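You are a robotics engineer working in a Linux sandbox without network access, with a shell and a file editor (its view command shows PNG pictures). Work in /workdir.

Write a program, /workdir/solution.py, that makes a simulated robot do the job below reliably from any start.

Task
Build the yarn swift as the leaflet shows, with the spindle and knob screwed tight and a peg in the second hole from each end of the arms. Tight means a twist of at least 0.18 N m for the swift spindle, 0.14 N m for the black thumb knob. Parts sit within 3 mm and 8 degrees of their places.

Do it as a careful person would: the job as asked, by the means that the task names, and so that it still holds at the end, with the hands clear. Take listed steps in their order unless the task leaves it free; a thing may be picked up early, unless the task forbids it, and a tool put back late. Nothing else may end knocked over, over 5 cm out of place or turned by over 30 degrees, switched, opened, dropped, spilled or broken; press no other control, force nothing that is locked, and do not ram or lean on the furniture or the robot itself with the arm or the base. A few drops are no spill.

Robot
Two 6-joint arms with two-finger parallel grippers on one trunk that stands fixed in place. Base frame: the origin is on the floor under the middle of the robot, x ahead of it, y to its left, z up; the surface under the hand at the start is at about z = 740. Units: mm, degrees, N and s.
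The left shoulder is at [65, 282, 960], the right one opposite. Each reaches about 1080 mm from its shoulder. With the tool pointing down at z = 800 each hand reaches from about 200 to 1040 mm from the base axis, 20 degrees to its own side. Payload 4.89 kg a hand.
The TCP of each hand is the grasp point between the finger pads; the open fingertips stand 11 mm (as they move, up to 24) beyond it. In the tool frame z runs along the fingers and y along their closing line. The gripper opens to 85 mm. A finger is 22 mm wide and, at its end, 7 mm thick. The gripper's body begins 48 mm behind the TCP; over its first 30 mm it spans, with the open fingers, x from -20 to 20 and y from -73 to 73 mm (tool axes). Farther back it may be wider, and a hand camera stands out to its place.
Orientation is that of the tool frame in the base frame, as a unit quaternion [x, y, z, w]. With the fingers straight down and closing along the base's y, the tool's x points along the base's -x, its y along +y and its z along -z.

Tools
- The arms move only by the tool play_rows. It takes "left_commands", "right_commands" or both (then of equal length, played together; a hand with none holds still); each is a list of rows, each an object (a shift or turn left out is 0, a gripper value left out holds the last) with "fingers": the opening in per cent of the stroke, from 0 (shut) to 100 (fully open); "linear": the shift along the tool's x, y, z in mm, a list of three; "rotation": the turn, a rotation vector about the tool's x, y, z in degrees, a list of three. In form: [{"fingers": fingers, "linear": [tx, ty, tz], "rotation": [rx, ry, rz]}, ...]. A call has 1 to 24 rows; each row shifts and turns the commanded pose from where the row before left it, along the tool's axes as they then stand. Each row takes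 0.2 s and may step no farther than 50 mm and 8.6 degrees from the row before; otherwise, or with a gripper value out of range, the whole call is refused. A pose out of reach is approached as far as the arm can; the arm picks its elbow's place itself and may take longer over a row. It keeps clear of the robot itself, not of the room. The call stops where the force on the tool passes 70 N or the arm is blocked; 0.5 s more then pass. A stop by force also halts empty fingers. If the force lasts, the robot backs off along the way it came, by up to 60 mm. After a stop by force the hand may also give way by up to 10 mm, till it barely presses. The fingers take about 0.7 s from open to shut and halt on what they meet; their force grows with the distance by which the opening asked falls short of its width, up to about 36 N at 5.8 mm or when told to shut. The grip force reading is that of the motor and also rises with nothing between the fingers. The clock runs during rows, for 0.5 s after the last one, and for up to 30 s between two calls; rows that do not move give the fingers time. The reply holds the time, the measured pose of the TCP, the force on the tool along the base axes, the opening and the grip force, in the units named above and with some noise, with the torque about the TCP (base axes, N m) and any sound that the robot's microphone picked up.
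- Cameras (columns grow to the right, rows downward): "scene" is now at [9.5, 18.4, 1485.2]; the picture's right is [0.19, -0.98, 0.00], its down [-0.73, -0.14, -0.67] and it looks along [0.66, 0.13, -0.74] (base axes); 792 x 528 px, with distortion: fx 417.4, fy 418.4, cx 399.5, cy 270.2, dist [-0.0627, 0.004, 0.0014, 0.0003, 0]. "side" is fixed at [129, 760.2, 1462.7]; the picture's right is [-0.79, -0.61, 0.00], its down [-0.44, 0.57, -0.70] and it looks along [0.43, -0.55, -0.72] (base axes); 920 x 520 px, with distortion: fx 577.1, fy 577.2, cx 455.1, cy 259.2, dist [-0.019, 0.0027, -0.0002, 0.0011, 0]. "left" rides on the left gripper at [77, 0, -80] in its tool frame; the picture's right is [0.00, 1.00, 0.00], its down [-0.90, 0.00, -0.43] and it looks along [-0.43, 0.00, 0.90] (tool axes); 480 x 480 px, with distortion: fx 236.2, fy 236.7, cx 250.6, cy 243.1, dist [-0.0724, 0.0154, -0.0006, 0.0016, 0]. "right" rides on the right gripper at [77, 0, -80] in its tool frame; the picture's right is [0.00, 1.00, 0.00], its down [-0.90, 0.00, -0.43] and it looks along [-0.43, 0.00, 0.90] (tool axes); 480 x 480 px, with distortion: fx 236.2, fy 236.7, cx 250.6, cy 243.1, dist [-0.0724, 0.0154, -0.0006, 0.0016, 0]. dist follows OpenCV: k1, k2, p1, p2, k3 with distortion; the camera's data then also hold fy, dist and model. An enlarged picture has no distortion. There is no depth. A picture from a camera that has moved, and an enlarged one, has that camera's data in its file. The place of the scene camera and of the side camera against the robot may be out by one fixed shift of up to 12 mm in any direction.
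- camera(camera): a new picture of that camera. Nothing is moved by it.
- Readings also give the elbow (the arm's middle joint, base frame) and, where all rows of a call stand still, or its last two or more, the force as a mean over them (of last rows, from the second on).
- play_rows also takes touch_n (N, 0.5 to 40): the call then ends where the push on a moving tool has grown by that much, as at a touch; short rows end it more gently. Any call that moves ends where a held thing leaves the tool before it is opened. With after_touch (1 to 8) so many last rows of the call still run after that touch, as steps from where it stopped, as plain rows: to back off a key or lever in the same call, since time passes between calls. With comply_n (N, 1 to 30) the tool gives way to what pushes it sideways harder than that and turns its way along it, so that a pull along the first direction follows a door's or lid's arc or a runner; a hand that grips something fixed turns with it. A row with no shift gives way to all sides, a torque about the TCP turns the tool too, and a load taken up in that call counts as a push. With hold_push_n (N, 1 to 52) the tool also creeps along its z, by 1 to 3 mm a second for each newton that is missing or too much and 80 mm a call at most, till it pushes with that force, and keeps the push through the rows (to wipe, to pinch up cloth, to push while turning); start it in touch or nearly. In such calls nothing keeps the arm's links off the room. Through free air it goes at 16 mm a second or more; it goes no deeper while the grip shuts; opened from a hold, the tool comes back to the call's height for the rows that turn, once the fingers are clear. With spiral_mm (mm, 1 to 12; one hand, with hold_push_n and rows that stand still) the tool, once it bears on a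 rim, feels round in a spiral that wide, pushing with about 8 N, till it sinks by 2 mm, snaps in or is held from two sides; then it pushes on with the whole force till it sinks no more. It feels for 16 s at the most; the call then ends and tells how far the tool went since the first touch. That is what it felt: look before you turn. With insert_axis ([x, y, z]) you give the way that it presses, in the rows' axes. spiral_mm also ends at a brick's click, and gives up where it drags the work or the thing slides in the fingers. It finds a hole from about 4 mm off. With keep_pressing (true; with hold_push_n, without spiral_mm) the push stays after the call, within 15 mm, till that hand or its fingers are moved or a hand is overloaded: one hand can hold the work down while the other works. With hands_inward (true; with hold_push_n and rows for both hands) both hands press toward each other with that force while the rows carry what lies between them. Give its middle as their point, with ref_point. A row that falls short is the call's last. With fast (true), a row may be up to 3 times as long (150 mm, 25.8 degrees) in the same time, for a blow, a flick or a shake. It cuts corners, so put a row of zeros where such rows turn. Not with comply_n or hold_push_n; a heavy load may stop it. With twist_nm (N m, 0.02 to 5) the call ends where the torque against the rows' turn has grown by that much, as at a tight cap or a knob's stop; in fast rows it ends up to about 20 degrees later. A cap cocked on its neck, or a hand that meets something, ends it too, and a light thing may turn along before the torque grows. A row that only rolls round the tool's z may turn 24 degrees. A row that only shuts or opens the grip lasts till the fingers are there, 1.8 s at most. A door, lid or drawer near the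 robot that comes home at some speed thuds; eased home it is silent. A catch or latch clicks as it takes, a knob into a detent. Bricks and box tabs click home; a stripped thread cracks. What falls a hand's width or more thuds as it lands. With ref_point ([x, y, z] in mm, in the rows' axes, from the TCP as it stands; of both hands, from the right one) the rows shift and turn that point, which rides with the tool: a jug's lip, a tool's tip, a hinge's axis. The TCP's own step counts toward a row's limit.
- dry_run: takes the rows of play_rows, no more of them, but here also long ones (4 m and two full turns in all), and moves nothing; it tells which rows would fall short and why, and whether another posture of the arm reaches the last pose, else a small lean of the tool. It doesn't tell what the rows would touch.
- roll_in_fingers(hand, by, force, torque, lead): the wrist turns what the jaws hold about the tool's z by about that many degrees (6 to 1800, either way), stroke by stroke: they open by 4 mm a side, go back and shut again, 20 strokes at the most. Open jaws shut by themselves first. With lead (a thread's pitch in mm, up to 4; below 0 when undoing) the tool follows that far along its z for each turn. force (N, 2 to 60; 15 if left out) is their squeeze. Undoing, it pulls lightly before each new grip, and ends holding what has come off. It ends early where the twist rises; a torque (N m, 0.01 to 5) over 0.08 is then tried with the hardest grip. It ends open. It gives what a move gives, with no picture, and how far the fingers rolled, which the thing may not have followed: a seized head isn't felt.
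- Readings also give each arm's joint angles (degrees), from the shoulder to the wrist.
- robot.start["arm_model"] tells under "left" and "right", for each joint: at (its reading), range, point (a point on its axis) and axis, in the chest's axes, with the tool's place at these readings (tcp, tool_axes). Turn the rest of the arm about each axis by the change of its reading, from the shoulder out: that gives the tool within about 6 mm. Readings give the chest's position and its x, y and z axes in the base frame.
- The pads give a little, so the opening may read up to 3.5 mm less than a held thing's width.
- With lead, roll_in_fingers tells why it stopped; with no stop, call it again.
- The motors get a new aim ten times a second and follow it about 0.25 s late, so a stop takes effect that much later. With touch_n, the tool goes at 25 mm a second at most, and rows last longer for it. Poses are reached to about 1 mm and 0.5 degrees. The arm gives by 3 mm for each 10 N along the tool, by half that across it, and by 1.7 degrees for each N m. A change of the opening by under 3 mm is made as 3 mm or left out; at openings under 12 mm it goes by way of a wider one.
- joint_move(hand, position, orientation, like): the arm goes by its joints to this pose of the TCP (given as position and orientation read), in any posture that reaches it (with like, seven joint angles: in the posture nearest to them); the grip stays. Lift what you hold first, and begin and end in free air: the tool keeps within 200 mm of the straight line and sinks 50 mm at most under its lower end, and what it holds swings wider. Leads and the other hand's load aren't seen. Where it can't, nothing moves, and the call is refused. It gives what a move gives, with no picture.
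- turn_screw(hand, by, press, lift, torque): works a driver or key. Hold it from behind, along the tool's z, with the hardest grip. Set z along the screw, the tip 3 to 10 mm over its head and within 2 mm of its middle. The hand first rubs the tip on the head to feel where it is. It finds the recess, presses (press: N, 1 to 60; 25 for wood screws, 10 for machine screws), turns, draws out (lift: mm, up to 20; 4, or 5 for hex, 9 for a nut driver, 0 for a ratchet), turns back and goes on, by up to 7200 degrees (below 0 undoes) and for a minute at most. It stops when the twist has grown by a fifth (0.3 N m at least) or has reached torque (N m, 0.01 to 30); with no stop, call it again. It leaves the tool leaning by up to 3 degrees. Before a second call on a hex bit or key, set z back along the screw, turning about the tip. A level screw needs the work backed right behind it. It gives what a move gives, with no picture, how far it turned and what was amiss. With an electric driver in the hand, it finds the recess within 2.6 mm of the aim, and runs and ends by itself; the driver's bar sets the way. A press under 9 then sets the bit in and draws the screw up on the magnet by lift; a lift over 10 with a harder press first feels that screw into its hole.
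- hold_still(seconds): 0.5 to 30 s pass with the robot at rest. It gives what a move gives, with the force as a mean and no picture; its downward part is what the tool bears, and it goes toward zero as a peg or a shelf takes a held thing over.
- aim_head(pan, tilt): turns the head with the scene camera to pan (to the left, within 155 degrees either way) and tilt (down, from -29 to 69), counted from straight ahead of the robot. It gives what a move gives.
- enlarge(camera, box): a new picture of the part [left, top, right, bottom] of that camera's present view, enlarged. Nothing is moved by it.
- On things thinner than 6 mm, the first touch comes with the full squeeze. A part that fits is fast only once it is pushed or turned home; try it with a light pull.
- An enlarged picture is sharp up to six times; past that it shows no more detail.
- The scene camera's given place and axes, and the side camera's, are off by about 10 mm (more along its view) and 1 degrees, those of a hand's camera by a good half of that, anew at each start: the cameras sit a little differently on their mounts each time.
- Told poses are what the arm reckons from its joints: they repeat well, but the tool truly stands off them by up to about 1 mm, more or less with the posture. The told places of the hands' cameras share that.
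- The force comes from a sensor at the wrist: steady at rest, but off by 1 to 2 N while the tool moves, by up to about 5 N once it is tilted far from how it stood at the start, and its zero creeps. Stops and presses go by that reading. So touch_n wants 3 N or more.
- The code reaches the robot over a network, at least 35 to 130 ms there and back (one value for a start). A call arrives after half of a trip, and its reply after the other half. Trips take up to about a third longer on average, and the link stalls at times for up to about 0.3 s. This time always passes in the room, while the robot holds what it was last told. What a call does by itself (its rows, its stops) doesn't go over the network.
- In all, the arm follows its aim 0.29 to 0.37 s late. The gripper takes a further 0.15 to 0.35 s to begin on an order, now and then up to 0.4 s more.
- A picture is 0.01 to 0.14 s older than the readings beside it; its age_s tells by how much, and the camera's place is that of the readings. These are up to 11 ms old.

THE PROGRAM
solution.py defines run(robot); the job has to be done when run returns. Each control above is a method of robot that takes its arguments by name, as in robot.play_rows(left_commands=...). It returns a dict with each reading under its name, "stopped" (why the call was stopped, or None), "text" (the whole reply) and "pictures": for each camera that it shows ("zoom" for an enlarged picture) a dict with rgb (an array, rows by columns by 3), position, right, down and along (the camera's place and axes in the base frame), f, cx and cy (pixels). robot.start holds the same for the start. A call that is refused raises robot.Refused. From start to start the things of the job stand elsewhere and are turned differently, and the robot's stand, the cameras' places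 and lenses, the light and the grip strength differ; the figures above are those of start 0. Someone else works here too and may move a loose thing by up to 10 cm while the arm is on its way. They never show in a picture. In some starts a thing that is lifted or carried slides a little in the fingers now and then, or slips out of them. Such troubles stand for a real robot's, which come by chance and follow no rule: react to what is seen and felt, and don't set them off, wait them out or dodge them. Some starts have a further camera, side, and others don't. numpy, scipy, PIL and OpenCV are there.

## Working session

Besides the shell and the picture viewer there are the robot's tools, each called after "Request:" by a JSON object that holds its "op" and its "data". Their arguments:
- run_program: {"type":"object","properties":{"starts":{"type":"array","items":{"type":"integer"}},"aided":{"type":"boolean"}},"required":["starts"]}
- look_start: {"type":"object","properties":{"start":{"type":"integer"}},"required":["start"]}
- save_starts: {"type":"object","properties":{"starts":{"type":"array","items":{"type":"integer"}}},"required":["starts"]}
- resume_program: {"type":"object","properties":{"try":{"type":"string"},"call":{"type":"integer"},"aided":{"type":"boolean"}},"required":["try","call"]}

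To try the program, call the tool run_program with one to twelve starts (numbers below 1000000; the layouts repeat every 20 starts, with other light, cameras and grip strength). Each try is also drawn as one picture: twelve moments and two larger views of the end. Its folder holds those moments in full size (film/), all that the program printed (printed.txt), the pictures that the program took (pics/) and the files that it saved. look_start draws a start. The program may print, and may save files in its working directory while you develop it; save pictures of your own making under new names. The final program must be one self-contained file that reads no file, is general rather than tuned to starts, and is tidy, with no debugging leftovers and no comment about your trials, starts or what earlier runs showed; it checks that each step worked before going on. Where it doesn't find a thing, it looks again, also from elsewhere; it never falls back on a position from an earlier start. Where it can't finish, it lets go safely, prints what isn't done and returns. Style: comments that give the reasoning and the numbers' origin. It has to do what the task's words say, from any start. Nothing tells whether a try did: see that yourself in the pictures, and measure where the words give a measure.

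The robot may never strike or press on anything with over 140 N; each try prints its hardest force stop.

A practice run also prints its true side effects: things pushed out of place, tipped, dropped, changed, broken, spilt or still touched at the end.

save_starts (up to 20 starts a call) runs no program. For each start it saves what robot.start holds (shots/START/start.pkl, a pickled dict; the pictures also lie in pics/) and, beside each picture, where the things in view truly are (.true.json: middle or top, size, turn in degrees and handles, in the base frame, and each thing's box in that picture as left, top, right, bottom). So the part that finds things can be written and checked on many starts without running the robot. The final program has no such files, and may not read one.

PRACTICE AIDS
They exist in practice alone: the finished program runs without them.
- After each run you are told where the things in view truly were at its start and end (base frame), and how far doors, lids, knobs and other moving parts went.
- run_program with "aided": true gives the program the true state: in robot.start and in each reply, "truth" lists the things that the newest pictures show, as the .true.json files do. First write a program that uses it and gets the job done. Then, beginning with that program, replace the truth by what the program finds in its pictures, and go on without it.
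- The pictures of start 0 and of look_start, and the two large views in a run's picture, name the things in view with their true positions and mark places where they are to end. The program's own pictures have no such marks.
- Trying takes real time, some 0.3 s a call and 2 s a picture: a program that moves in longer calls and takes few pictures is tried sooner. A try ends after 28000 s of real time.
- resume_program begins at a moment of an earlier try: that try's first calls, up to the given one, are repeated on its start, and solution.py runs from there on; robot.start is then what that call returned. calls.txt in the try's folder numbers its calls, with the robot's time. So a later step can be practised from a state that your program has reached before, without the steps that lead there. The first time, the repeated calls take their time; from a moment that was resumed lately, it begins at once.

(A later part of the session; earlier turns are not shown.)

```bash
cd /workdir && cat src/c_vision.py src/d_hand.py
```

```text
# -------------------------------------------------------------------- vision

# Ranges of log brightness, log red/blue and log green excess, each counted
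# from the green table in the same picture, which cancels exposure and cast.
COLOURS = {
    "table": ((-1.0, -0.16, -0.045), (0.5, 0.16, 0.06)),
    "board": ((-0.75, -0.12, -0.17), (-0.15, 0.12, -0.06)),
    "pale": ((-0.6, 0.26, -0.10), (0.6, 0.80, 0.02)),
    "dark": ((-1.4, 0.14, -0.22), (-0.1, 0.85, -0.11)),
    "white": ((0.02, -0.12, -0.16), (0.9, 0.16, -0.06)),
    "steel": ((-0.19, -0.12, -0.16), (0.9, 0.20, -0.06)),
    "brass": ((-1.0, 0.55, 0.02), (0.7, 2.00, 0.60)),
    "black": ((-1.7, -0.12, -0.17), (-0.55, 0.12, -0.06)),
}
FINGER_ROW = 290  # below this row of a whole picture the hand's own fingers show


class View:
    """A picture, with its camera's place corrected for the mounting error."""

    def __init__(self, picture, mount):
        self.rgb = np.asarray(picture["rgb"], np.float32)
        self.told = Pose(np.array(picture["position"], float),
                         np.column_stack([picture[k] for k in ("right", "down", "along")]))
        self.focal = np.array([picture["f"], picture.get("fy", picture["f"])], np.float32)
        self.centre = np.array([picture["cx"], picture["cy"]], np.float32)
        self.dist = [float(k) for k in picture.get("dist", [0.0] * 5)]
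        self.fields, self.masks = {}, {}
        self.correct(mount)

    def correct(self, mount):
        self.camera = self.told @ Pose(mount[:3], turn(mount[3:]))

    def pixels(self, q):
        """Pixels of points given in the camera's own axes (OpenCV lens model)."""
        k1, k2, p1, p2 = self.dist[:4]
        depth = np.maximum(q[..., 2], 1.0)
        a, b = q[..., 0] / depth, q[..., 1] / depth
        r = np.minimum(a * a + b * b, 4.0)
        k = 1 + r * (k1 + k2 * r)
        return (self.centre[0] + self.focal[0] * (a * k + 2 * p1 * a * b + p2 * (r + 2 * a * a)),
                self.centre[1] + self.focal[1] * (b * k + 2 * p2 * a * b + p1 * (r + 2 * b * b)))

    def project(self, points):
        return self.pixels((points - self.camera.p) @ self.camera.R)

    def place(self, local, places, axes):
        """Pixels of a part's points for a whole stack of trial poses."""
        axes = (self.camera.R.T @ axes).astype(np.float32)
        places = ((places - self.camera.p) @ self.camera.R).astype(np.float32)
        return self.pixels(places[:, None] + local.astype(np.float32) @ axes.transpose(0, 2, 1))

    def edges(self, blur):
        """Edge direction as (cos, sin) of twice the gradient's angle.

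        Dividing by the strongest gradient nearby makes faint and bold edges
        count alike and peak on the edge itself; the floor, a multiple of the
        median, keeps the grain of the picture from counting as an edge.
        """
        blur = max(0.7, round(blur * 4) / 4)
        if blur not in self.fields:
            image = cv2.GaussianBlur(np.sqrt(self.rgb), (0, 0), blur)
            # Dark wood differs from the grey board in hue more than in brightness.
            image -= 0.75 * image.mean(2, keepdims=True)
            gx, gy = (cv2.Sobel(image, cv2.CV_32F, *order) for order in ((1, 0), (0, 1)))
            xx, xy, yy = ((a * b).sum(2) for a, b in ((gx, gx), (gx, gy), (gy, gy)))
            reach = 2 * int(1.5 * blur + 0.5) + 1
            scale = cv2.dilate(xx + yy, np.ones((reach, reach))) + 4 * np.median(xx + yy) + 1e-3
            self.fields[blur] = np.dstack([xx - yy, 2 * xy]) / scale[..., None]
        return self.fields[blur]

    def mask(self, colour):
        """1 where a whole picture shows that colour within the table's outline."""
        if not self.masks:
            red, green, blue = cv2.split(np.log(cv2.GaussianBlur(self.rgb, (0, 0), 0.9) + 8))
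            tone = np.dstack([green, red - blue, green - (red + blue) / 2])
            greenish = (tone[..., 2] > 0.07) & (red < green + 0.03) & (green > 4.2)
            if greenish.any():
                tone -= np.median(tone[greenish], axis=0)
            found = {name: cv2.inRange(tone, *limits) // 255 for name, limits in COLOURS.items()}
            table = cv2.morphologyEx(found["table"], cv2.MORPH_OPEN, np.ones((9, 9)))
            within = np.zeros_like(table)
            if table.any():
                cv2.fillConvexPoly(within, cv2.convexHull(cv2.findNonZero(table)), 1)
            within[FINGER_ROW:] = 0
            self.masks = {name: (m * within).astype(np.float32) for name, m in found.items()}
        return self.masks[colour]

    def blank(self, part, pose):
        """Takes a thing that is accounted for out of the mask of its colour."""
        points = pose.points(part.body())
        if ((points - self.camera.p) @ self.camera.axis).min() > 10:
            hull = cv2.convexHull(np.column_stack(self.project(points)).round().astype(np.int32))
            cv2.fillConvexPoly(self.mask(part.colour), hull, 0)


def look_up(image, pixels):
    """Bilinear values of an image at 2-D arrays of pixels; 0 outside it."""
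    u, v = (np.asarray(c, np.float32) for c in pixels)
    step = 30000  # remap takes no more rows than 32767
    return np.concatenate([cv2.remap(image, u[i:i + step], v[i:i + step], cv2.INTER_LINEAR)
                           for i in range(0, len(u), step)])


def facing(view, places, axes):
    """The same poses, each spun about its z so that x points at the camera."""
    up = axes[:, :, 2]
    side = unit(np.cross(up, view.camera.p - places + 1e-3 * X))
    return np.stack([np.cross(side, up), side, up], axis=2)


def visible_outline(part, view, pose):
    """The part's outline, less what the part itself hides."""
    if part.round:
        pose = Pose(pose.p, facing(view, pose.p[None], pose.R[None])[0])
    elif pose.roll:
        double, frame = part.rolled(pose.roll)
        outline = visible_outline(double, view, pose @ frame)
        return np.hstack([frame.points(outline[:, :3]), outline[:, 3:] @ frame.R.T])
    eye = pose.inverse().points(view.camera.p)
    outline = part.outline(eye)
    sights = outline[:, None, :3] + unit(eye - outline[:, None, :3]) * np.arange(1, 70, 1.0)[:, None]
    hidden = part.contains(sights).any(1)
    return outline if hidden.all() else outline[~hidden]


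def edge_match(part, outline, view, places, axes, blurs):
    """For each trial pose and outline point, how well a picture edge runs there.

    blurs are in mm on the part.  Also tells which points lie in the picture.
    """
    if part.round:
        axes = facing(view, places, axes)
    u, v = view.place(outline[:, :3], places, axes)
    du, dv = view.place(outline[:, :3] + outline[:, 3:], places, axes)
    du, dv = du - u, dv - v
    per_mm = view.focal[0] / np.linalg.norm((places + axes @ Z * part.height / 2).mean(0) - view.camera.p)
    field = sum(look_up(view.edges(b * per_mm), (u, v)) for b in blurs) / len(blurs)
    match = (field[..., 0] * (dv * dv - du * du) - field[..., 1] * 2 * du * dv) / (du * du + dv * dv + 1e-6)
    rows, columns = view.rgb.shape[:2]
    return np.maximum(match, 0), (u > 0) & (u < columns - 1) & (v > 0) & (v < rows - 1)


def quality_of(part, view, pose):
    """The mean match of the outline in one picture, from 0 to 1."""
    match, seen = edge_match(part, visible_outline(part, view, pose), view, pose.p[None], pose.R[None], (0.6,))
    return float(match[seen].sum() / max(seen.sum(), 0.4 * seen.size))


def colour_match(part, view, places, axes):
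    """Share of the part that has its colour, less that of its surroundings."""
    patches = part.patches(lying=tilt_of(axes[0, :, 2]) > 45)
    if part.round:
        axes = facing(view, places, axes)
    inside, outside = (look_up(view.mask(part.colour), view.place(local, places, axes)).mean(1) for local in patches)
    if part.colour == "black":  # it shines in places, and its shadow is black too
        return 0.5 + 0.5 * inside - 0.15 * outside
    return inside - 0.7 * outside


def evolve(score, trials, keep, rounds):
    """Differential evolution from the best of many trials; best first."""
    values = score(trials)
    order = np.argsort(-values)[:keep]
    trials, values = trials[order], values[order]
    for _ in range(rounds):
        leaders = trials[RANDOM.integers(keep // 6, size=keep)]
        a, b = trials[RANDOM.integers(keep, size=(2, keep))]
        bred = trials + 0.6 * (leaders - trials) + RANDOM.uniform(0.3, 0.9, (keep, 1)) * (a - b)
        new = score(bred)
        trials, values = np.where((new > values)[:, None], bred, trials), np.maximum(new, values)
        order = np.argsort(-values)
        trials, values = trials[order], values[order]
    return trials


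def fit(part, views, guess, spread, frame=None, effort=2500):
    """The pose near `guess` whose outline best lies on the pictures' edges.

    spread gives the range of three shifts and three turns along the axes of
    `frame` (the top of the part, if left out); zero holds one fixed.  Returns
    the pose and its quality: the mean match, from 0 to 1, in the worst view.
    """
    frame = frame or guess.moved(Z * part.height)
    spread = np.array(spread, float)

    def poses(trials):
        moves = trials * spread
        turns = turn(moves[:, 3:] @ frame.R.T)
        return frame.p + moves[:, :3] @ frame.R.T + turns @ (guess.p - frame.p), turns @ guess.R

    def best(trials):
        return Pose(*(stack[0] for stack in poses(trials[:1])))

    def scorer(near, blurs):
        outlines = [visible_outline(part, view, near) for view in views]

        def score(trials):
            places, axes = poses(trials)
            match = sum(edge_match(part, outline, view, places, axes, blurs)[0].mean(1)
                        for outline, view in zip(outlines, views))
            # A weak pull toward the guess settles what the views leave open.
            beyond = np.maximum(np.abs(trials) - 1, 0).sum(1)
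            return match / len(views) - 0.02 * (trials ** 2).sum(1) - beyond
        return score

    free = spread > 0
    # Wide edges first, to find the right basin; then sharp ones, for precision.
    trials = evolve(scorer(guess, (1.5, 0.6)), RANDOM.uniform(-1, 1, (effort, 6)) * free, 96, 20)
    sharp = scorer(best(trials), (0.6, 0.3))
    pose = best(evolve(sharp, trials[:30].repeat(10, 0) + RANDOM.normal(0, 0.05, (300, 6)) * free, 60, 25))
    return pose, min(quality_of(part, view, pose) for view in views)


def candidates(part, view, level, lying, count):
    """Likely poses of a part with its middle at height `level`, from a grid search."""
    step = 4.0 if not part.round else 3.0 if lying and part.tall else 2.0
    x, y = np.meshgrid(np.arange(-480, 480, step), np.arange(-480, 480, step))
    middles = np.column_stack([x.ravel(), y.ravel(), np.zeros(x.size)]) + at_height(view.camera.p, level)
    # Only places with the colour close by are worth a test.
    coloured = middles + (0 if lying else part.patches()[0].mean(0) - Z * part.height / 2)
    near = cv2.dilate(view.mask(part.colour), np.ones((7, 7)))
    middles = middles[look_up(near, view.project(coloured[:, None]))[:, 0] > 0.5]
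    if not len(middles):
        return []
    if lying:
        turns = [turn(Z * yaw) @ turn(Y * 90) for yaw in (range(0, 360, 6) if part.tall else range(0, 180, 20))]
    else:
        turns = [turn(Z * yaw) for yaw in ([0] if part.round else range(-90, 90, 3))]
    scores = np.array([colour_match(part, view, middles - R[:, 2] * part.height / 2, np.tile(R, (len(middles), 1, 1)))
                       for R in turns])
    best, axes = scores.max(0), np.array(turns)[scores.argmax(0)]
    places = middles - axes[:, :, 2] * part.height / 2
    if part.round and not lying:  # shadows blur a small part's colour, but not its rim
        outline = visible_outline(part, view, upright(at_height(view.camera.p, places[0, 2]) + X * 100))
        best *= 2 * edge_match(part, outline, view, places, axes, (1.5,))[0].mean(1)
    found = []
    while len(found) < count and best.max() > 0.2:
        k = best.argmax()
        found.append(Pose(places[k], axes[k]))
        best[np.linalg.norm(places - places[k], axis=1) < 30] = 0
    return found


def spot(part, view, level, spread, lying=False, count=4):
    """Sightings of a part in one whole picture as (merit, pose), best first."""
    found = []
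    for guess in candidates(part, view, level, lying, count):
        if lying:
            pose, quality = fit(part.bare, [view], guess, spread, middle(part, guess), effort=1200)
        else:
            pose, quality = fit(part, [view], guess, spread, effort=600)
        found.append((quality * float(colour_match(part, view, pose.p[None], pose.R[None])[0]), pose))
    return sorted(found, key=lambda pair: -pair[0])


def measure_loose(part, views, guess, fallen):
    """Pose and quality of a loose part; one that has fallen may lie in any way."""
    centre, fits = middle(part, guess).p, []
    level = upright(centre - Z * part.height / 2, guess.yaw)
    if part.tall and guess.tilt < 45:
        fits.append(fit(part, views, level, (10, 10, 9, 0, 0, 0)))
    elif not part.tall:  # it may lean over a board's edge: a disc by up to 25 degrees
        spread = (12, 12, 8, 30, 30, 0) if part.round else (10, 10, 9, 15, 5, 4)
        fits.append(fit(part, views, level, spread, effort=5000))
        if fallen and guess.tilt < 45:
            for roll in (0, 0, 0) if part.round else (0, 0, 180, 90, 90):
                fits.append(fit(part, views, about_middle(part, guess, X * roll), np.add(spread, (4, 6, 14, 5, 0, 0)),
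                                middle(part, guess), effort=15000))
    if fallen and part.round and (guess.tilt > 45 or not part.tall):
        for offset in (0, 180, 0, 180) if part.tall else range(0, 360, 45):
            way = on_side(part, centre, heading(guess.axis) + offset)
            spread = (16, 12, 16, 10, 24, 0) if part.tall else (12, 12, 12, 28, 45, 0)
            fits.append(fit(part.bare, views, way, spread, middle(part, way), effort=8000))
    pose, quality = max(fits, key=lambda pair: pair[1])
    flipped = about_middle(part, pose, X * 180)
    if part.tall or not fallen:
        return pose, quality
    if not part.round:  # its notch and the depth of its middle hole tell which face is up
        return max((pose, flipped), key=lambda way: sum(quality_of(part, view, way) for view in views)), quality
    pose, flipped = sorted((pose, flipped), key=lambda way: way.tilt * (part is not KNOB))
    if part is KNOB and pose.tilt < 45 and fit(KNOB_BORE, views, flipped, (2, 2, 2, 0, 0, 0), effort=300)[1] > 0.55:
        return flipped, quality
    return pose, quality


def solve_mount(views, marks, height, doubt):
    """The camera's mounting error from sightings of one point.

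    marks are that point's pixels in the views; its height is known to within
    `doubt`.  The priors are the errors that the robot's description gives:
    about 6 mm and 0.6 degrees.  Returns the mount, the point and each view's
    leftover error in mm.
    """
    def misses(values):
        result = []
        for view, mark in zip(views, marks):
            view.correct(values[:6])
            scale = np.linalg.norm(values[6:] - view.camera.p) / view.focal[0]
            result.append((np.array(view.project(values[6:])) - mark) * scale)
        return np.array(result)

    def residuals(values):
        return np.r_[misses(values).ravel() / 0.2, values[:3] / 6, values[3:6] / 0.6, (values[8] - height) / doubt]

    start = np.r_[np.zeros(6), at_height(views[0].told.p, height)]
    values = least_squares(residuals, least_squares(residuals, start).x, loss="soft_l1").x
    return values[:6], values[6:], np.linalg.norm(misses(values), axis=1)


# --------------------------------------------------------------------- hands

STROKE = 85.0  # full opening of the fingers


def reach(opening):
    """How far the fingertips stand beyond the TCP; they swing on 57 mm links."""
    return 24.1 - 57.15 + np.sqrt(57.15 ** 2 - (opening / 2 - 6) ** 2)


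def hand_boxes(opening):
    """The gripper as boxes (x from, x to, |y| up to, z up to) in the tool frame."""
    half, tip = opening / 2, reach(opening)
    return [(-11, 11, half + 7, tip),        # pads, and what they close on
            (-11, 11, half + 13, tip - 7),   # their carriers
            (-15, 15, half + 34, tip - 42),  # knuckles
            (-20, 20, 73, -45),              # body
            (-54, 98, 22, -76),              # cable block and camera
            (-36, 36, 40, -95),              # flange
            (-70, 70, 70, -180)]             # wrist


def clearance(tool, boxes, points):
    """Least distance of any point from the boxes; below 0 where they overlap."""
    x, y, z = tool.inverse().points(points).T
    return min(np.max([x0 - x, x - x1, np.abs(y) - y1, z - z1], axis=0).min() for x0, x1, y1, z1 in boxes)


def yaw_of(tool):
    return heading(-tool.R[:, 0])


def backed(tool, distance):
    return tool.shifted(-tool.axis * distance)


def between(start, end, step, swing=8.0):
    """Poses along the straight way from start to end.

    The yaw runs through 0 and never through 180, where the wrist's last joint
    has its limit.  8 degrees a row stays under the 8.6 that a row may turn.
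    """
    yaws = yaw_of(start), yaw_of(end)
    leans = [turn(-Z * yaw) @ pose.R for yaw, pose in zip(yaws, (start, end))]
    change = turn_of(leans[0].T @ leans[1])
    count = int(np.ceil(max(np.linalg.norm(end.p - start.p) / step,
                            (np.linalg.norm(change) + abs(yaws[1] - yaws[0])) / swing, 1)))
    return [Pose(start.p + (end.p - start.p) * k,
                 turn(Z * (yaws[0] + (yaws[1] - yaws[0]) * k)) @ leans[0] @ turn(change * k))
            for k in np.linspace(0, 1, count + 1)]


def rows_along(poses):
    steps = [a.inverse() @ b for a, b in zip(poses, poses[1:])]
    return [{"linear": step.p.tolist(), "rotation": turn_of(step.R).tolist()} for step in steps]


class Hand:
    """One arm with its gripper and camera."""

    def __init__(self, robot, side):
        self.robot, self.side = robot, side
        self.outward = 1 if side == "left" else -1
        self.base = np.array([60.0, 420.0 * self.outward, 960.0])  # where the arm's first two axes meet
        self.mount = np.zeros(6)
        self.part = self.held = None  # what it holds, and that part's pose in the tool frame
        self.origin = None            # where that part lay, and the yaw at which it was taken
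        self.read(robot.hold_still(seconds=0.5))
        self.lens = self.view()
        self.eye = self.pose.inverse() @ self.lens.told

    def read(self, reply):
        self.pose = Pose(np.array(reply[self.side + "_position"], float),
                         Rotation.from_quat(reply[self.side + "_orientation"]).as_matrix())
        self.width = float(reply[self.side + "_width"])
        self.force = np.array(reply[self.side + "_contact_force"], float)
        self.torque = np.array(reply[self.side + "_torque"], float)

    def play(self, rows, **options):
        """Plays rows; tells whether the touch or twist that was asked for ended them."""
        for k in range(0, len(rows), 24):
            reply = self.robot.play_rows(**{self.side + "_commands": rows[k:k + 24]}, **options)
            self.read(reply)
            why = reply["stopped"]
            if self.part and (self.width < 3 or why and "left the tool" in why):
                name, self.part = self.part.name, None
                raise Slipped(f"the {name} slipped out of the fingers")
            if why and ("touch_n" in options or "twist_nm" in options):
                return True
            if why:
                raise Trouble(f"the {self.side} arm {why}")
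        return False

    def go(self, target, step=None, **options):
        step = step or (30.0 if self.part else 45.0)
        return self.play(rows_along(between(self.pose, target, step)), **options)

    def settle(self, target):
        """Goes to a pose, and corrects for the millimetre that a move lands off."""
        for _ in range(3):
            self.go(target, 10.0)
            if np.linalg.norm(self.pose.p - target.p) < 0.6:
                return
        if np.linalg.norm(self.pose.p - target.p) > 2.5:
            raise Trouble(f"the {self.side} arm cannot reach its pose")

    def land(self, point):
        """Brings the held part's origin exactly to a point, with 4 mm of free air round it.

        A joint ignores a change of under 0.06 degrees, a millimetre at the hand.
        So each correction is made by way of a detour, which moves all joints.
        """
        detour = turn(Z * heading(self.pose.p - self.base)) @ [-4, 4, 4]
        for _ in range(7):
            self.play([{"linear": (self.pose.R.T @ shift).tolist()}
                       for shift in (point - self.load.p + detour, -detour)])
            if np.linalg.norm((point - self.load.p)[:2]) < 0.25:
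                return

    def lower(self, z, step, **options):
        """Takes the held part straight down (or up) to a height; sideways it then keeps to 0.3 mm."""
        return self.go(self.pose.shifted(Z * (z - self.load.p[2])), step, **options)

    def feel(self):
        """The mean force at rest, which is steady to about 0.3 N."""
        self.play([{}] * 4)
        return self.force

    @property
    def load(self):
        return self.pose @ self.held

    def overreach(self, tool):
        """The level shift by which a pose lies too far out; zero if it is in reach.

        From the arm's model: two links of 817 mm in all, one of 100 that stands
        133 to the side, and the wrist 242 behind the TCP.  The links are taken
        27 mm shorter, so that the arm is never quite stretched.
        """
        way = backed(tool, 242).p - self.base
        limit = np.hypot(np.sqrt(max(805 ** 2 - way[2] ** 2, 0)) + 85, 133)
        way[2] = 0
        return unit(way) * max(np.linalg.norm(way) - limit, 0)

    def swing(self, centre, angle, shift=0 * Z, step=8.0):
        """Rows that turn the tool about the vertical through `centre` and shift it, `step` degrees or mm each."""
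        shares = np.linspace(0, 1, int(np.ceil(max(abs(angle), np.linalg.norm(shift)) / step)) + 1)
        local = self.pose.shifted(-centre)
        return rows_along([upright(centre + shift * k, angle * k) @ local for k in shares])

    def roll(self, yaw, step=23.0):
        """Rows that roll a downward tool to that yaw; such rows may turn 24 degrees."""
        angle = yaw_of(self.pose) - yaw
        count = int(np.ceil(abs(angle) / step)) or 1
        return [{"rotation": [0, 0, angle / count]}] * count

    def open(self, opening=STROKE):
        self.part = None
        self.play([{"fingers": min(100.0, 100 * opening / STROKE)}])

    def shut(self):
        self.play([{"fingers": 0}])

    def take(self, part, pose):
        """Notes a part in the shut fingers, which have drawn a long one into line."""
        self.part, self.held, self.origin = part, self.pose.inverse() @ pose, (pose, yaw_of(self.pose))
        if part.tall:
            pads, flat = Z * reach(self.width), np.array([1, 0, 1])
            twist = turn(np.degrees(np.cross(self.held.axis, unit(self.held.axis * flat))))
            self.held = Pose(pads + twist @ (self.held.p - pads) * flat, twist @ self.held.R)

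    def view(self, at=None, size=None):
        """A whole picture, or an enlarged one about `size` mm wide round a point."""
        if at is None:
            return View(self.robot.camera(camera=self.side)["pictures"][self.side], self.mount)
        q = (self.pose @ self.eye @ Pose(self.mount[:3], turn(self.mount[3:]))).inverse().points(at)
        side = self.lens.rgb.shape[0]
        # Past six times, an enlargement shows nothing more.
        half = np.clip(self.lens.focal[0] * size / max(q[2], 1.0), side / 6, side - 2) / 2
        u, v = np.clip(self.lens.pixels(q), half, side - half)
        box = [int(u - half), int(v - half), int(u + half), int(v + half)]
        return View(self.robot.enlarge(camera=self.side, box=box)["pictures"]["zoom"], self.mount)

    def view_of(self, part, pose):
        """A picture that suits the part: whole for a bar, enlarged otherwise."""
        if not part.round:
            return self.view()
        return self.view(pose.points(Z * part.height * 0.6), 60 + part.length * (1.0 if pose.tilt > 45 else 0.5))

    def boxes(self):
        """The gripper's boxes, and one round what it holds."""
        boxes = hand_boxes(self.width)
        if self.part:
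            x, y, z = self.held.points(self.part.body()).T
            boxes.append((x.min(), x.max(), np.abs(y).max(), z.max()))
        return boxes

    def holding_pose(self, goal, yaw):
        """The tool pose that puts the held part at `goal`, the tool's yaw near `yaw`.

        A round part may be spun about its axis at will, a bar by half turns.
        """
        spin = wrap(heading(goal.R.T @ turn(Z * yaw) @ Y) - heading(self.held.R.T @ Y))
        spin = spin if self.part.round else 180 * round(spin / 180)
        return goal @ upright((0, 0, 0), spin) @ self.held.inverse()

    def measure_grip(self):
        """Measures how a bar or disc sits in the fingers; it can slide and pivot on the pads."""
        part, pads = self.part, backed(self.pose, 8 - reach(self.width))
        view = self.view_of(part, self.load)
        # One view confuses the tool's x with its z; what slides does so mainly downward.
        spread = (2.5 if part.round else 1.5, 2, 7, 2.5, 9, 0 if part.round else 1.5)
        pose, quality = fit(part, [view], self.load, spread, pads, effort=5000)
        if quality < 0.4 or np.linalg.norm(pose.p - self.load.p) > 5:
            wide = fit(part, [view], self.load, np.multiply(spread, (3, 1, 2.3, 1, 2, 1)), pads, effort=20000)
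            pose, quality = wide if wide[1] > quality + 0.04 else (pose, quality)
        if quality < 0.25:
            raise Trouble(f"the {part.name} does not sit in the fingers as it should")
        self.held = self.pose.inverse() @ pose
```

```bash
cd /workdir && sed -n 1,310p src/e_bench.py
```

```text
# ------------------------------------------------------- finding and picking

BARS = (NOTCHED_FOOT, CROSS_FOOT, PALE_ARM, DARK_ARM)
SMALL = (SPINDLE, PEG, SPACER, RING, WASHER, KNOB)
BOARD = 6.0     # thickness of the parts boards
SOCKETED = 7.0  # height at which spindle and pegs stand in their sockets
GOOD = 0.33     # least quality of a true fit; clutter reaches about 0.25
TRUE_BAR = 0.56  # a loose bar fits with 0.75, and with 0.5 on the other one of its colour
LIKELY = 0.27   # in a whole picture a true part has a merit of 0.3 to 0.8 ...
POSSIBLE = 0.15  # ... and less only in shadow or half hidden

# Width at the place gripped, and heights of the fingertips above the part's
# underside, the best first.  Flat parts are taken nearly to the ground, since
# they may slide; spindle and pegs so that their tops stay clear of the palm.
GRIPS = {NOTCHED_FOOT: (40, (4, 11)), CROSS_FOOT: (40, (4, 11)),
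         PALE_ARM: (34, (2.5, 7, 10)), DARK_ARM: (34, (2.5, 7, 10)),
         SPACER: (34, (6,)), RING: (42, (1.5,)), WASHER: (24, (1.5,)), KNOB: (30, (4,)),
         SPINDLE: (8, (50,)), PEG: (15.5, (46,))}
# A bar is held just beside its notch (half a notch 20.5, half a finger 11 and
# 4.5 to spare), which leaves its middle hole in plain view of the camera.
BESIDE_NOTCH = 36.0
# A lying part is taken at this pitch and stands after a quarter turn, at -38.
# Both keep the hand and its camera 25 mm or more over the table.
SLANT = 52.0

# room is what the hand has to spare on all sides; lift how far it starts back from its pose.
Grasp = namedtuple("Grasp", "hand tool width opening room lift")


def room_in(free, cell):
    """For each cell of a map, its distance from the nearest one that is not free."""
    free = cv2.morphologyEx(free.astype(np.uint8), cv2.MORPH_CLOSE, np.ones((3, 3)))
    free[[0, -1]] = free[:, [0, -1]] = 0
    return cv2.distanceTransform(free, cv2.DIST_L2, 5) * cell


class Bench:
    """Knows where the things on the table are, and fetches them."""

    CELL = 4.0
    GROUND = np.stack(np.meshgrid(np.arange(250, 1050, CELL), np.arange(-750, 650, CELL), [TABLE],
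                                  indexing="ij"), axis=-1)[:, :, 0]

    def __init__(self, robot):
        self.left, self.right = Hand(robot, "left"), Hand(robot, "right")
        self.loose = {part: [] for part in BARS + SMALL}  # last seen poses
        self.built = {}    # parts in the swift
        self.pegs = {}     # pegs in the swift, by hole
        self.sockets = []  # the sockets that have been emptied
        self.lost = {}     # the places over which parts left the fingers unplanned
        self.tried = []    # tool poses of the grasps that have failed since the last good one
        self.homes = {}    # where the parts were first taken from
        self.relief = np.full(self.GROUND.shape[:2], np.nan)  # 0 where table has been seen, BOARD where board
        self.working = None

    def hand_for(self, part):
        return self.right if part.round else self.left

    def other(self, hand):
        return self.left if hand is self.right else self.right

    def fixed(self):
        """What stays where it is, as (part, pose)."""
        return (list(self.built.items()) + [(PEG, pose) for pose in self.pegs.values()]
                + [(SOCKET, pose) for pose in self.sockets])

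    def things(self):
        return self.fixed() + [(part, pose) for part, poses in self.loose.items() for pose in poses]

    # ---- moving about

    def obstacles(self, but=None):
        return np.vstack([pose.points(part.body()) for part, pose in self.things() if pose is not but] + [[0, 0, 0]])

    def travel(self, hand, target):
        """Takes a hand to a pose; the other one first makes way, if it is near."""
        other = self.other(hand)
        if min(np.linalg.norm(backed(pose, way).p - other.pose.p)
               for pose in between(hand.pose, target, 30.0) for way in (0, 120, 240)) < 190:
            self.park(other)
        self.cross(hand, target)

    def cross(self, hand, target):
        """Up, across and down, no higher than it takes to clear all by 12 mm."""
        points, boxes = self.obstacles(), hand.boxes()

        def clear(start, end):
            return all(clearance(pose, boxes, points) > 12 for pose in between(start, end, 15.0))

        if not clear(hand.pose, target):
            for z in max(hand.pose.p[2], target.p[2]) + np.arange(0, 300, 10):
                start, end = (Pose(at_height(pose.p, z), pose.R) for pose in (hand.pose, target))
                if clear(start, end):
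                    break
            for pose, low in ((start, hand.pose), (end, target)):
                if z > low.p[2] + 1:
                    hand.go(pose)
        hand.go(target)

    def hover(self, hand, target):
        """Travels to a pose for looking, drawn within reach and raised until it is clear."""
        points, boxes = self.obstacles(), hand.boxes()
        target = target.shifted(-hand.overreach(target))
        while clearance(target, boxes, points) < 14:
            target = target.shifted(Z * 5)
        self.travel(hand, target)

    def park(self, hand):
        """Out to its own side, above everything, and out of the other's way."""
        self.cross(hand, Pose(np.array([450.0, hand.outward * 480, TABLE + 270]), downward()))

    def post(self, *targets):
        """Stands the left camera beside the swift, where no peg hides those points from it."""
        def camera(angle):
            if targets:  # as close as the right hand allows: nearly 4 pixels to the mm
                return at_height(targets[0], TABLE) + turn(Z * angle) @ [0, 330, 295]
            return self.built[NOTCHED_FOOT].p + turn(Z * angle) @ [0, 450, 330]

        def room(angle):
            gaps = [np.linalg.norm(target + unit(camera(angle) - target) * way - peg.points(Z * height))
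                    for target in targets for way in range(80, 260, 10)
                    for peg in self.pegs.values() for height in (60, 80, 97)]
            return min(gaps + [24])

        angle = max((0, 8, -8, 16, -16, 24), key=room)
        # Pitched like this, its own fingers hide nothing up to the pegs' tops.
        axes = downward(angle - 90, -45)
        tool = Pose(camera(angle) - axes @ self.left.eye.p, axes)
        if np.linalg.norm(tool.p - self.left.pose.p) > 10:
            self.left.open()
            self.travel(self.left, tool)

    def use(self, hand):
        """Moves the other hand aside.  The left one waits where it sees the swift from the side."""
        if hand is not self.working:
            self.park(self.other(hand))
            if hand is self.right and NOTCHED_FOOT in self.built:
                self.post()
            self.working = hand

    # ---- finding

    def survey(self, hand, place, parts):
        """Looks down from `place` and notes where those parts lie."""
        self.use(hand)
        hand.open()
        self.hover(hand, Pose(np.array(place, float), downward()))
        view, seen = hand.view(), {}
        for surface, height in (("table", 0), ("board", BOARD)):
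            self.relief[look_up(view.mask(surface), view.project(self.GROUND + Z * height)) > 0.5] = height
        for part, pose in self.fixed():
            view.blank(part, pose)
        for part in parts:
            if part in self.built:
                continue
            level = TABLE + (SOCKETED if part.tall else BOARD / 2) + part.height / 2
            spread = (4, 4, 0, 0, 0, 0) if part.tall else (4, 4, 4, 15, 15, 0) if part.round else (8, 6, 6, 0, 3, 3)
            seen[part] = self.sift(part, spot(part, view, level, spread, count=8 if part in (PEG, KNOB) else 4))
            likely = [pose for merit, pose in seen[part] if merit > LIKELY]
            if likely:
                self.loose[part] = likely[:4 - len(self.pegs) if part is PEG else 1]
        return view, seen

    def sift(self, part, sightings):
        """Drops faint sightings, and those of a knob that are really of a black socket."""
        sockets = self.sockets + self.loose[PEG] + self.loose[SPINDLE] if part is KNOB else []
        return [(merit, pose) for merit, pose in sightings if merit > POSSIBLE
                and all(np.linalg.norm((middle(part, pose).p - socket.p)[:2]) > 21 for socket in sockets)]

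    def spot_fallen(self, part, view):
        """Sightings of a part on its side, or on top of something else."""
        for other, pose in self.things():
            if other is not part:
                view.blank(other, pose)
        if part.round:
            spread = (4, 4, 8, 6, 14, 0) if part.tall else (4, 4, 4, 15, 15, 0)
            found = spot(part, view, TABLE + (BOARD + part.width) / 2, spread, lying=True, count=8)
        else:
            found = [(merit, pose.shifted(Z * (part.width - part.height) / 2)) for merit, pose
                     in spot(part.rolled(90)[0], view, TABLE + (BOARD + part.width) / 2, (14, 8, 8, 0, 8, 4))]
        if not part.tall:
            spread = (4, 4, 14, 25, 25, 0) if part.round else (14, 8, 20, 10, 14, 4)
            for level in (25, 55, 85):
                found += spot(part, view, TABLE + level + part.height / 2, spread, count=2)
        return self.sift(part, found)

    def lookouts(self, part):
        """Hands and places to look from: where it fell, over the swift and the parts last seen, then all over.

        The camera sees from 20 degrees behind the vertical to 37 ahead, so the
        hand stands short of the farthest part.
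        """
        own = self.hand_for(part)
        if part in self.lost:
            yield own, at_height(self.lost[part], TABLE + 330)
            if self.built:  # with the camera right over it, all four corners between the feet show
                yield own, at_height(self.built[NOTCHED_FOOT].p, TABLE + 260) + X * own.eye.p[0]
        known = np.array([pose.p for other in (SMALL if part.round else BARS) for pose in self.loose[other]])
        if len(known):
            far, centre = known[:, 0].max(), (known.min(0) + known.max(0)) / 2
            if part.round:
                yield own, (min(far - 105, centre[0] + 40), centre[1], TABLE + 330)
            else:
                yield own, (centre[0], centre[1], TABLE + 400)
        for hand in (own, self.other(own)):
            for x, y, z in ((600, 250, 440), (480, -150, 340), (720, -150, 340), (720, 100, 340),
                            (480, 100, 340), (480, 420, 340), (720, 400, 340)):
                yield hand, (x, hand.outward * y, TABLE + z)

    def arm_points(self):
        """Points on the arms of the swift, which overhang the table."""
        return np.vstack([self.built[arm].points(arm.body()) for arm in (PALE_ARM, DARK_ARM) if arm in self.built]
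                         + [[0, 0, 0]])

    def stereo(self, hand, part, guess):
        """Two pictures of a part from about 130 mm apart, and from a side where the arms do not hide it."""
        yaw, centre = 0.0 if part.round else wrap(guess.yaw, 180), middle(part, guess).p
        above = centre + Z * (part.height / 2 + 150 if part.tall and guess.tilt < 45 else 210)
        pairs = [[above + turn(Z * yaw) @ [-47, side, 0] for side in (65, -65)]]
        if part.round and part not in self.built:
            pairs += [[above + turn(Z * angle) @ [-75, side, 0] for side in (55, -55)] for angle in range(0, 360, 15)]
        arms = cKDTree(self.arm_points())
        pair = max(pairs, key=lambda eyes: min(30, *(arms.query(np.linspace(centre, eye, 30))[0].min() for eye in eyes)))
        views = []
        for place in sorted(pair - downward(yaw) @ hand.eye.p, key=lambda p: np.linalg.norm(p - hand.pose.p)):
            self.hover(hand, Pose(place, downward(yaw)))
            views.append(hand.view_of(part, guess))
        return views

    def inspect(self, hand, part, guess, fallen=False):
        """The pose of a loose part from close by, or None if it is not there."""
        pose, quality = measure_loose(part, self.stereo(hand, part, guess), guess, fallen)
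        if quality < (GOOD if part.round else TRUE_BAR):
            return None
        # The way it must be resting tells its height better than the pictures do.
        height = pose.p[2] - TABLE
        # A narrow bar's roll is judged less well than its slope.
        slope = np.degrees(abs(pose.R[2, 0]))
        if (pose.tilt < 8 if part.round else slope < 1.8 and pose.tilt < 4.8) and height < SOCKETED + 3:
            rest = 0 if height < BOARD / 2 else SOCKETED if part.tall else BOARD
            return upright(at_height(pose.points(Z * part.height), TABLE + rest), pose.yaw)
        return pose

    def note_loose(self, part, pose):
        others = [other for other in self.loose[part] if part is PEG and np.linalg.norm(other.p - pose.p) > 25]
        self.loose[part] = [pose] + others

    def find(self, part):
        """Looks for a part from one place after another, the likeliest sightings first."""
        empty = []
        for number, (hand, place) in enumerate(self.lookouts(part)):
            fallen = part in self.lost or number >= 2
            view, seen = self.survey(hand, place, SMALL if part.round else BARS)
            sightings = [(merit, pose) for merit, pose in seen[part] if merit > (POSSIBLE if fallen else LIKELY)]
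            if part is PEG:  # those nearest the swift first, while there is room beside it
                sightings = [(merit + (2 + pose.p[1] / 300) * (merit > 0.45), pose) for merit, pose in sightings]
            if fallen:
                sightings += self.spot_fallen(part, view)
            tries = 0
            for _, guess in sorted(sightings, key=lambda pair: -pair[0]):
                centre = middle(part, guess).p
                if tries == 3 or any(np.linalg.norm(centre - p) < 12 for p in empty):
                    continue
                pose = self.inspect(hand, part, guess, fallen)
                if pose:
                    self.note_loose(part, pose)
                    return pose
                empty.append(centre)
                tries += 1
        raise GiveUp(f"the {part.name} is nowhere to be seen")

    def calibrate(self, hand, foot, doubt):
        """Finds the camera's mounting error from six views of the foot's hole.

        Turning the hand separates a shift of the camera from the hole's place;
        pitching it and changing the distance separate a turn from a shift.
        """
        notch = Z * NOTCHED_FOOT.height / 2
        self.use(hand)
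        hand.open()
        self.hover(hand, Pose(foot.points(notch) + [50, 0, 230], downward()))
        foot, quality = fit(NOTCHED_FOOT, [hand.view()], foot, (30, 30, 0, 0, 0, 6), effort=6000)
        if quality < GOOD:
            raise Trouble("the notched foot is not where it was")
        hole, height, views, marks = foot.points(notch), foot.points(notch)[2], [], []
        for yaw, pitch, offset in ((0, 0, (50, 0, 230)), (0, 20, (100, 70, 150)), (0, -20, (-40, -70, 150)),
                                   (-50, 0, (40, 0, 140)), (55, 0, (10, 0, 140)), (110, 0, (60, 0, 140))):
            yaw *= -hand.outward
            self.hover(hand, Pose(hole + turn(Z * yaw) @ offset, downward(yaw, pitch)))
            view = hand.view(hole, 90)
            mark, _ = fit(FOOT_HOLE, [view], upright(hole), (24, 24, 0, 0, 0, 0), effort=5000)
            mark, quality = fit(FOOT_HOLE, [view], mark, (2, 2, 12, 0, 0, 0), Pose(mark.p, view.camera.R), effort=300)
            if quality < 0.55:
                raise Trouble("the foot's hole was not seen")
            views.append(view)
            marks.append(np.array(view.project(mark.p)))
            hand.mount, hole, misses = solve_mount(views, marks, height, doubt)
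        # A foot that lay still leaves 0.1 to 0.6 mm.
        if misses.max() > 1.2:
            hand.mount = np.zeros(6)
            raise Trouble("the foot moved while the camera was calibrated")
        return upright(at_height(hole, height) - notch, foot.yaw)

    # ---- picking

    def standing_grasps(self, part, pose, lean=0.0, stations=(BESIDE_NOTCH,)):
        """Ways to take a bar, or a round part that stands, as (cost, pose of the fingertips, width, margin).
```

```bash
cd /workdir && sed -n 311,620p src/e_bench.py
```

```text
        lean is the least angle by which the fingers are to point away from the
        camera, which adds to the hand's reach; stations are places along a bar.
        """
        width, levels = GRIPS[part]
        if part.round:
            pitches = (-lean, -lean - 10) if part.tall else (0, 10, -10, 20, -20)
            ways = [(abs(pitch + lean) / 6 + abs(aside) / 2, aside, yaw, pitch) for yaw in range(-180, 180, 10)
                    for pitch in pitches for aside in ((0,) if part.tall else (0, 4, -4))]
            margins = (9,) if part.tall else (8, 5)
        else:
            double, frame = part.rolled(pose.roll)
            pose, width, levels = pose @ frame, double.width, np.add(levels, double.height - part.height)
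            ways = [(abs(pitch) / 5 + rank, station, yaw, pitch) for rank, station in enumerate(stations)
                    for yaw in (0, 180) for pitch in (0, -8, -16)]
            margins = (6, 4, 2.5)
        for cost, aside, yaw, pitch in ways:
            for level in levels:
                # Pitched fingers dip one corner, so they are held that much higher.
                place = turn(Z * yaw) @ [aside, 0, level + 11 * np.sin(np.radians(abs(pitch)))]
                tips = pose @ Pose(place, downward(yaw, pitch))
                corners = tips.points([[x, y * (width / 2 + 12), 0] for x in (-11, 11) for y in (-1, 1)])
                if corners[:, 2].min() > TABLE + 0.7:
                    for margin in margins:
                        yield cost + (level - levels[0]) / 3 + (margins[0] - margin) / 3, tips, width, margin

    def fallen_grasps(self, part, pose, slanted):
        """Ways to take a round part however it lies: slanted, or else from above."""
        floor = max(pose.points(part.body())[:, 2].min(), TABLE)
        # Along a spindle or peg, the first stretch leaves its lower end in view.
        stations = (60, 50, 72, 84) + (() if slanted else (97,)) if part.tall else (part.height / 2,)
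        stations += (30,) * (part is PEG and not slanted)
        if abs(pose.tilt - 90) > 75:
            ways = [(0, yaw) for yaw in range(-120, 121, 15)]
        else:  # taken askew, a long part turns into line as the fingers shut
            ways = [(abs(skew) / 8, heading(pose.axis) + skew + back) for back in ((0,) if slanted else (0, 180))
                    for skew in ((0, 20, -20) if part.tall and not slanted else (0,))]
        for rank, station in enumerate(stations):
            for cost, yaw in ways:
                for pitch in (SLANT,) if slanted else (0, 15, -15, 30, -30, 45):
                    tips = backed(Pose(pose.points(Z * station), downward(yaw, pitch)), -1.5 if slanted else -7)
                    tips = tips.shifted(Z * max(floor + 1.2 + 11 * np.sin(np.radians(abs(pitch))) - tips.p[2], 0))
                    for margin in (9,) if cost else (8, 4):
                        yield cost + rank + abs(pitch) / 15 + abs(8 - margin) / 3, tips, GRIPS[part][0], margin

    def board_points(self):
        """Points on the boards; grey patches under 60 mm wide are something else."""
        board = self.relief == BOARD
        core = room_in(board, self.CELL) > 30
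        return self.GROUND[board & (room_in(~core, self.CELL) < 32)] + Z * BOARD

    def plan_grasp(self, hand, part, pose, grasps):
        """The plainest of those grasps that is in reach and leaves room round the hand; else None."""
        def near(points, least, most):
            distance = np.linalg.norm((points - pose.p)[:, :2], axis=1)
            return np.vstack([points[(distance >= least) & (distance < most)], [0, 0, 0]])

        body = pose.points(part.body())
        # A rod that passes through the part is no obstacle.
        points = near(self.obstacles(but=pose), 8 * (part.round and pose.tilt < 45), 350)
        edge = near(self.board_points(), 0, 150 * (part.round and body[:, 2].min() < TABLE + BOARD / 2))
        enough, options = 8.0 if part.round else 3.0, []
        for cost, tips, width, margin in grasps:
            tool, opening = backed(tips, reach(width)), width + 2 * margin
            excess = np.linalg.norm(hand.overreach(tool))
            if abs(yaw_of(tool)) <= 125 and excess < 12:
                room = min(clearance(tool, hand_boxes(opening), points), enough)
                off_board = min(clearance(tool, hand_boxes(opening)[:2], edge), 5)
                cost += sum(4 for other in self.tried if np.abs(other.p - tool.p).max() < 6
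                            and np.abs(other.R - tool.R).max() < 0.2)
                # The hand starts with its fingertips 16 mm over the part.
                lift = (body[:, 2].max() + 16 - tips.p[2]) / -tool.axis[2]
                options.append((1.5 * (room + off_board) - cost - abs(yaw_of(tool)) / 60 - excess / 3,
                                Grasp(hand, tool, width, opening, room, lift)))
        for _, grasp in sorted(options, key=lambda option: -option[0]):
            # The boxes are 2 mm larger than the hand.  The ways down and up have to be clear too.
            if grasp.room > -2 and all(
                    clearance(backed(grasp.tool, back).shifted(Z * up), hand_boxes(grasp.opening), points) > -2
                    for up in range(0, 180, 15) for back in (0, grasp.lift)):
                return grasp
        return None

    def pick(self, part, pose, grasp):
        if grasp is None:
            raise Trouble(f"the {part.name} lies so that it cannot be taken")
        hand, standing = grasp.hand, pose.tilt < 45
        self.use(hand)
        self.tried.append(grasp.tool)
        hand.open(grasp.opening)
        self.travel(hand, backed(grasp.tool, grasp.lift))
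        # It looks once more, in case the part has been moved meanwhile.
        seen, quality = fit(part if standing else part.bare, [hand.view_of(part, pose)], pose,
                            (5, 5, 0, 0, 0, 0 if part.round and standing else 2),
                            upright(middle(part, pose).p), effort=1000)
        if quality < GOOD:
            raise Trouble(f"the {part.name} is no longer where it was seen")
        tool = seen @ pose.inverse() @ grasp.tool
        hand.settle(backed(tool, grasp.lift))
        if hand.go(backed(tool, 7), 5.0, touch_n=6) or hand.go(tool, 1.5, touch_n=6):
            # A stop just short is at the board, on which the part then rests as well.
            if np.linalg.norm(hand.pose.p - tool.p) > (4 if standing else 7):
                hand.go(backed(tool, grasp.lift))
                raise Trouble(f"the fingers met something beside the {part.name}")
        hand.shut()
        if abs(hand.width - grasp.width) > 3:
            hand.open(grasp.opening)
            hand.go(backed(tool, grasp.lift))
            raise Trouble(f"the fingers missed the {part.name}")
        hand.take(part, seen)
        self.tried = []
        self.homes.setdefault(part, seen)
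        self.loose[part] = [other for other in self.loose[part] if other is not pose]
        if part.tall and standing and abs(pose.p[2] - TABLE - SOCKETED) < 0.1:
            self.sockets.append(upright(at_height(pose.p, TABLE + BOARD)))
        else:
            self.lost.pop(part, None)
        hand.go(hand.pose.shifted(Z * (40 if standing else 80)), 10.0)

    def let_go(self, hand):
        """Opens the fingers and draws them off the part."""
        part = hand.part
        top = hand.load.points(part.body())[:, 2].max()
        hand.open(max(part.width * part.round, hand.width) + 14)
        hand.go(hand.pose.shifted(Z * max(20, top + 42 - hand.pose.p[2])), 20.0)

    def set_down(self, hand, goal, yaw):
        """Sets the held part on the ground at `goal`, and lets go."""
        tool = hand.holding_pose(goal, yaw)
        self.travel(hand, tool.shifted(Z * 30))
        if not hand.go(tool.shifted(Z * 9), 5.0, touch_n=5):
            hand.go(tool.shifted(-Z * 4), 1.0, touch_n=4)
        self.let_go(hand)

    def clear_place(self, hand):
        """A flat, bare place in reach of that hand, with nothing tall where the slanted right hand goes."""
        wish = self.built[NOTCHED_FOOT].p + ([-30, -330, 0] if hand is self.right else [-150, -250, 0])
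        view, _ = self.survey(self.right, at_height(wish, TABLE + 330), SMALL)
        tall = self.obstacles()
        tall = tall[tall[:, 2] > TABLE + 35][::8]
        options = []
        for surface, ground in (("table", self.GROUND), ("board", self.GROUND + Z * BOARD)):
            room = room_in(look_up(view.mask(surface), view.project(ground)) > 0.5, self.CELL)
            for place, space in zip(ground[room > 25], room[room > 25]):
                way = tall - place
                blocked = ((np.abs(way[:, 0]) < 90) & (way[:, 1] > -260) & (way[:, 1] < 90)).any()
                blocked |= np.linalg.norm(place - hand.base) > 850
                options.append((min(space, 70) - 0.08 * np.linalg.norm(place - wish) - 100 * blocked, place))
        if not options:
            raise Trouble("there is no room to lay a part down")
        return max(options, key=lambda option: option[0])[1]

    def move_swift(self, grasp, parts, angle=0.0, shift=0 * Z):
        """Takes hold of the swift and slowly turns or slides those parts of it."""
        hand, centre = grasp.hand, self.built[NOTCHED_FOOT].p
        self.use(hand)
        hand.open(grasp.opening)
        self.travel(hand, backed(grasp.tool, grasp.lift))
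        if not hand.go(grasp.tool, 4.0, touch_n=5):
            hand.shut()
            hand.play(hand.swing(centre, angle, shift, step=2.0))
            hand.open(grasp.opening)
            for part in parts:
                self.built[part] = self.built[part].shifted(shift) @ upright((0, 0, 0), angle)
            self.pegs = {hole: upright(centre + shift, angle) @ pose.shifted(-centre)
                         for hole, pose in self.pegs.items()}
        hand.go(hand.pose.shifted(Z * 50))

    def make_room(self, part, pose):
        """Slides the swift away from a part that has rolled against it; tells whether that was possible."""
        body = pose.points(part.body())
        body = body[body[:, 2] < TABLE + 12]
        if not self.built or not len(body):
            return False
        swift = np.vstack([known.points(other.body()) for other, known in self.built.items()])
        feet, fallen = swift[swift[:, 2] < TABLE + 1], cKDTree(body[:, :2])
        others = cKDTree(np.vstack([known.points(other.body()) for other, poses in self.loose.items()
                                    for known in poses if known is not pose]
                                   + [self.GROUND[room_in(self.relief == 0, self.CELL) == 0]]))

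        def gap(shift):
            return min(fallen.query((feet + shift)[:, :2])[0].min(), 85)

        shifts = []
        for way in turn(Z * np.arange(0, 360, 10)[:, None]) @ X:
            for length in range(20, 130, 10):
                if others.query(swift + way * length)[0].min() < 10 or gap(way * length) < gap(0) + 0.35 * length:
                    break
                shifts.append(way * length)
        bar = [bar for bar in BARS if bar in self.built][-1]
        grasps = [self.plan_grasp(hand, bar, self.built[bar], self.standing_grasps(
            bar, self.built[bar], stations=(55, -75, -100))) for hand in (self.left, self.right)]
        grasps = [grasp for grasp in grasps if grasp and grasp.room > 2]
        if not shifts or not grasps:
            return False
        # Farther than 820 from its base, the right hand would have to lean to the last hole.
        far = self.built[bar].p - self.right.base
        shift = max(shifts, key=lambda shift: gap(shift) - 0.05 * np.linalg.norm(shift)
                    - 0.4 * max(np.linalg.norm((far + shift)[:2]) - 820, 0))
        self.move_swift(grasps[0], list(self.built), shift=shift)
        return True

    def turn_over(self):
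        """Rolls the bar in the left hand right way up, by passing it to the right hand and back.

        The hands meet at right angles round the bar, so each pass makes a quarter
        turn.  If the first is enough, they meet side by side for the second.
        """
        part = self.left.part
        for giver, taker in ((self.left, self.right), (self.right, self.left)):
            grip = middle(part, giver.held).inverse()
            roll = (Pose(0 * Z, downward()) @ giver.held).roll
            step, end = int(np.clip(roll, -90, 90)), np.sign(grip.p[0])
            bar = upright((480, 0, TABLE + 220), 90 * end * giver.outward)
            self.cross(giver, Pose(bar.p, bar.R @ turn(X * (roll - step / 2))) @ grip)
            # The taker leans toward its own end of the bar, which keeps the wrists apart.
            double = part.rolled(roll - step)[0]
            tips = Pose(np.array([-end * BESIDE_NOTCH, 0, -2]), downward(90 - 90 * end, -20))
            tool = backed(Pose(bar.p, bar.R @ turn(X * step / 2)) @ tips, reach(double.width))
            taker.open(double.width + 30)
            self.cross(taker, backed(tool, 60).shifted(Y * taker.outward * 160))
            taker.go(backed(tool, 60), 25.0)
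            if not taker.go(tool, 5.0, touch_n=6):
                taker.shut()
            if abs(taker.width - double.width) > 4:
                taker.open(double.width + 30)
                taker.go(backed(tool, 70))
                raise Trouble(f"the {part.name} could not be handed over")
            taker.take(part, giver.load)
            giver.open(giver.width + 20)
            giver.go(backed(giver.pose, 60), 15.0)
            giver.go(giver.pose.shifted(Y * giver.outward * 200))
            self.working, taker.origin = taker, (self.homes[part], wrap(self.homes[part].yaw, 180))
        self.park(self.right)

    def lay_out(self, hand, place):
        """Sets a part that has been rescued down again, as near to upright as this grip allows."""
        part = hand.part
        if not part.round:
            home = self.homes[part]
            if hand.load.roll and abs(hand.held.inverse().p[0]) < BESIDE_NOTCH + 15:
                self.turn_over()
            roll = (Pose(0 * Z, downward()) @ hand.held).roll
            self.set_down(hand, home @ part.rolled(roll)[1].inverse(), wrap(home.yaw, 180))
        else:
            pitch = heading([-hand.held.axis[2], hand.held.axis[0]])  # of the hand, if the part stood
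            if SLANT - 95 < pitch < SLANT and not part.tall:
                self.set_down(hand, upright(place), 0.0 if abs(pitch) < 25 else -90 * np.sign(pitch))
            else:
                self.set_down(hand, on_side(part, place + Z * part.width / 2, -90), 90 * np.sign(pitch))
        self.lost[part] = hand.pose.p

    def fetch(self, part, lean):
        """Takes up a part so that it can be held upright.

        A round one that has fallen over is laid in a clear place with its top to
        the right, taken there at a slant and given a quarter turn.  One that is
        on its head takes two such turns.  What has rolled out of the right hand's
        reach is brought to the clear place by the left one.  A bar that lies badly
        goes back to its board first.
        """
        own, place = self.hand_for(part), None
        for _ in range(8):
            pose = self.find(part)
            ready = (place is not None and np.linalg.norm(middle(part, pose).p - place) < 70 and pose.axis[1] < -0.85)
            final, rescues = None, []
            if pose.tilt < 40:
                final = self.plan_grasp(own, part, pose, self.standing_grasps(part, pose, lean))
            elif ready and part.tall:
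                final = self.plan_grasp(own, part, pose, self.fallen_grasps(part, pose, True))
            if final and (final.room > 2 or part not in self.lost) and not self.is_covered(part, pose):
                return self.pick(part, pose, final)
            if not part.round:
                rescues = [self.plan_grasp(own, part, pose,
                                           self.standing_grasps(part, pose, stations=(BESIDE_NOTCH, 70, 100)))]
            elif pose.tilt > 40 or not part.tall:
                rescues = [self.plan_grasp(hand, part, pose, self.fallen_grasps(part, pose, ready or pose.tilt > 135))
                           for hand in (self.right, self.left)]
            grasp = max(filter(None, [final] + rescues), key=lambda grasp: min(grasp.room, 2), default=None)
            if (not grasp or grasp.room < 2 or self.is_covered(part, pose)) and self.make_room(part, pose):
                continue
            if grasp is final:
                return self.pick(part, pose, final)
            if part.round and place is None:
                place = self.clear_place(grasp.hand)
                self.note_loose(part, pose)
            self.pick(part, pose, grasp)
            self.lay_out(grasp.hand, place)
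        raise Trouble(f"the {part.name} cannot be stood up")

    def is_covered(self, part, pose):
        """Whether a part would strike the swift's arms from below if it were lifted."""
        body, arms = pose.points(part.body()), self.arm_points()
        below = body[body[:, 2] < arms[0, 2] - 5]
        return len(below) > 0 and cKDTree(arms[:, :2]).query(below[:, :2])[0].min() < 6
```

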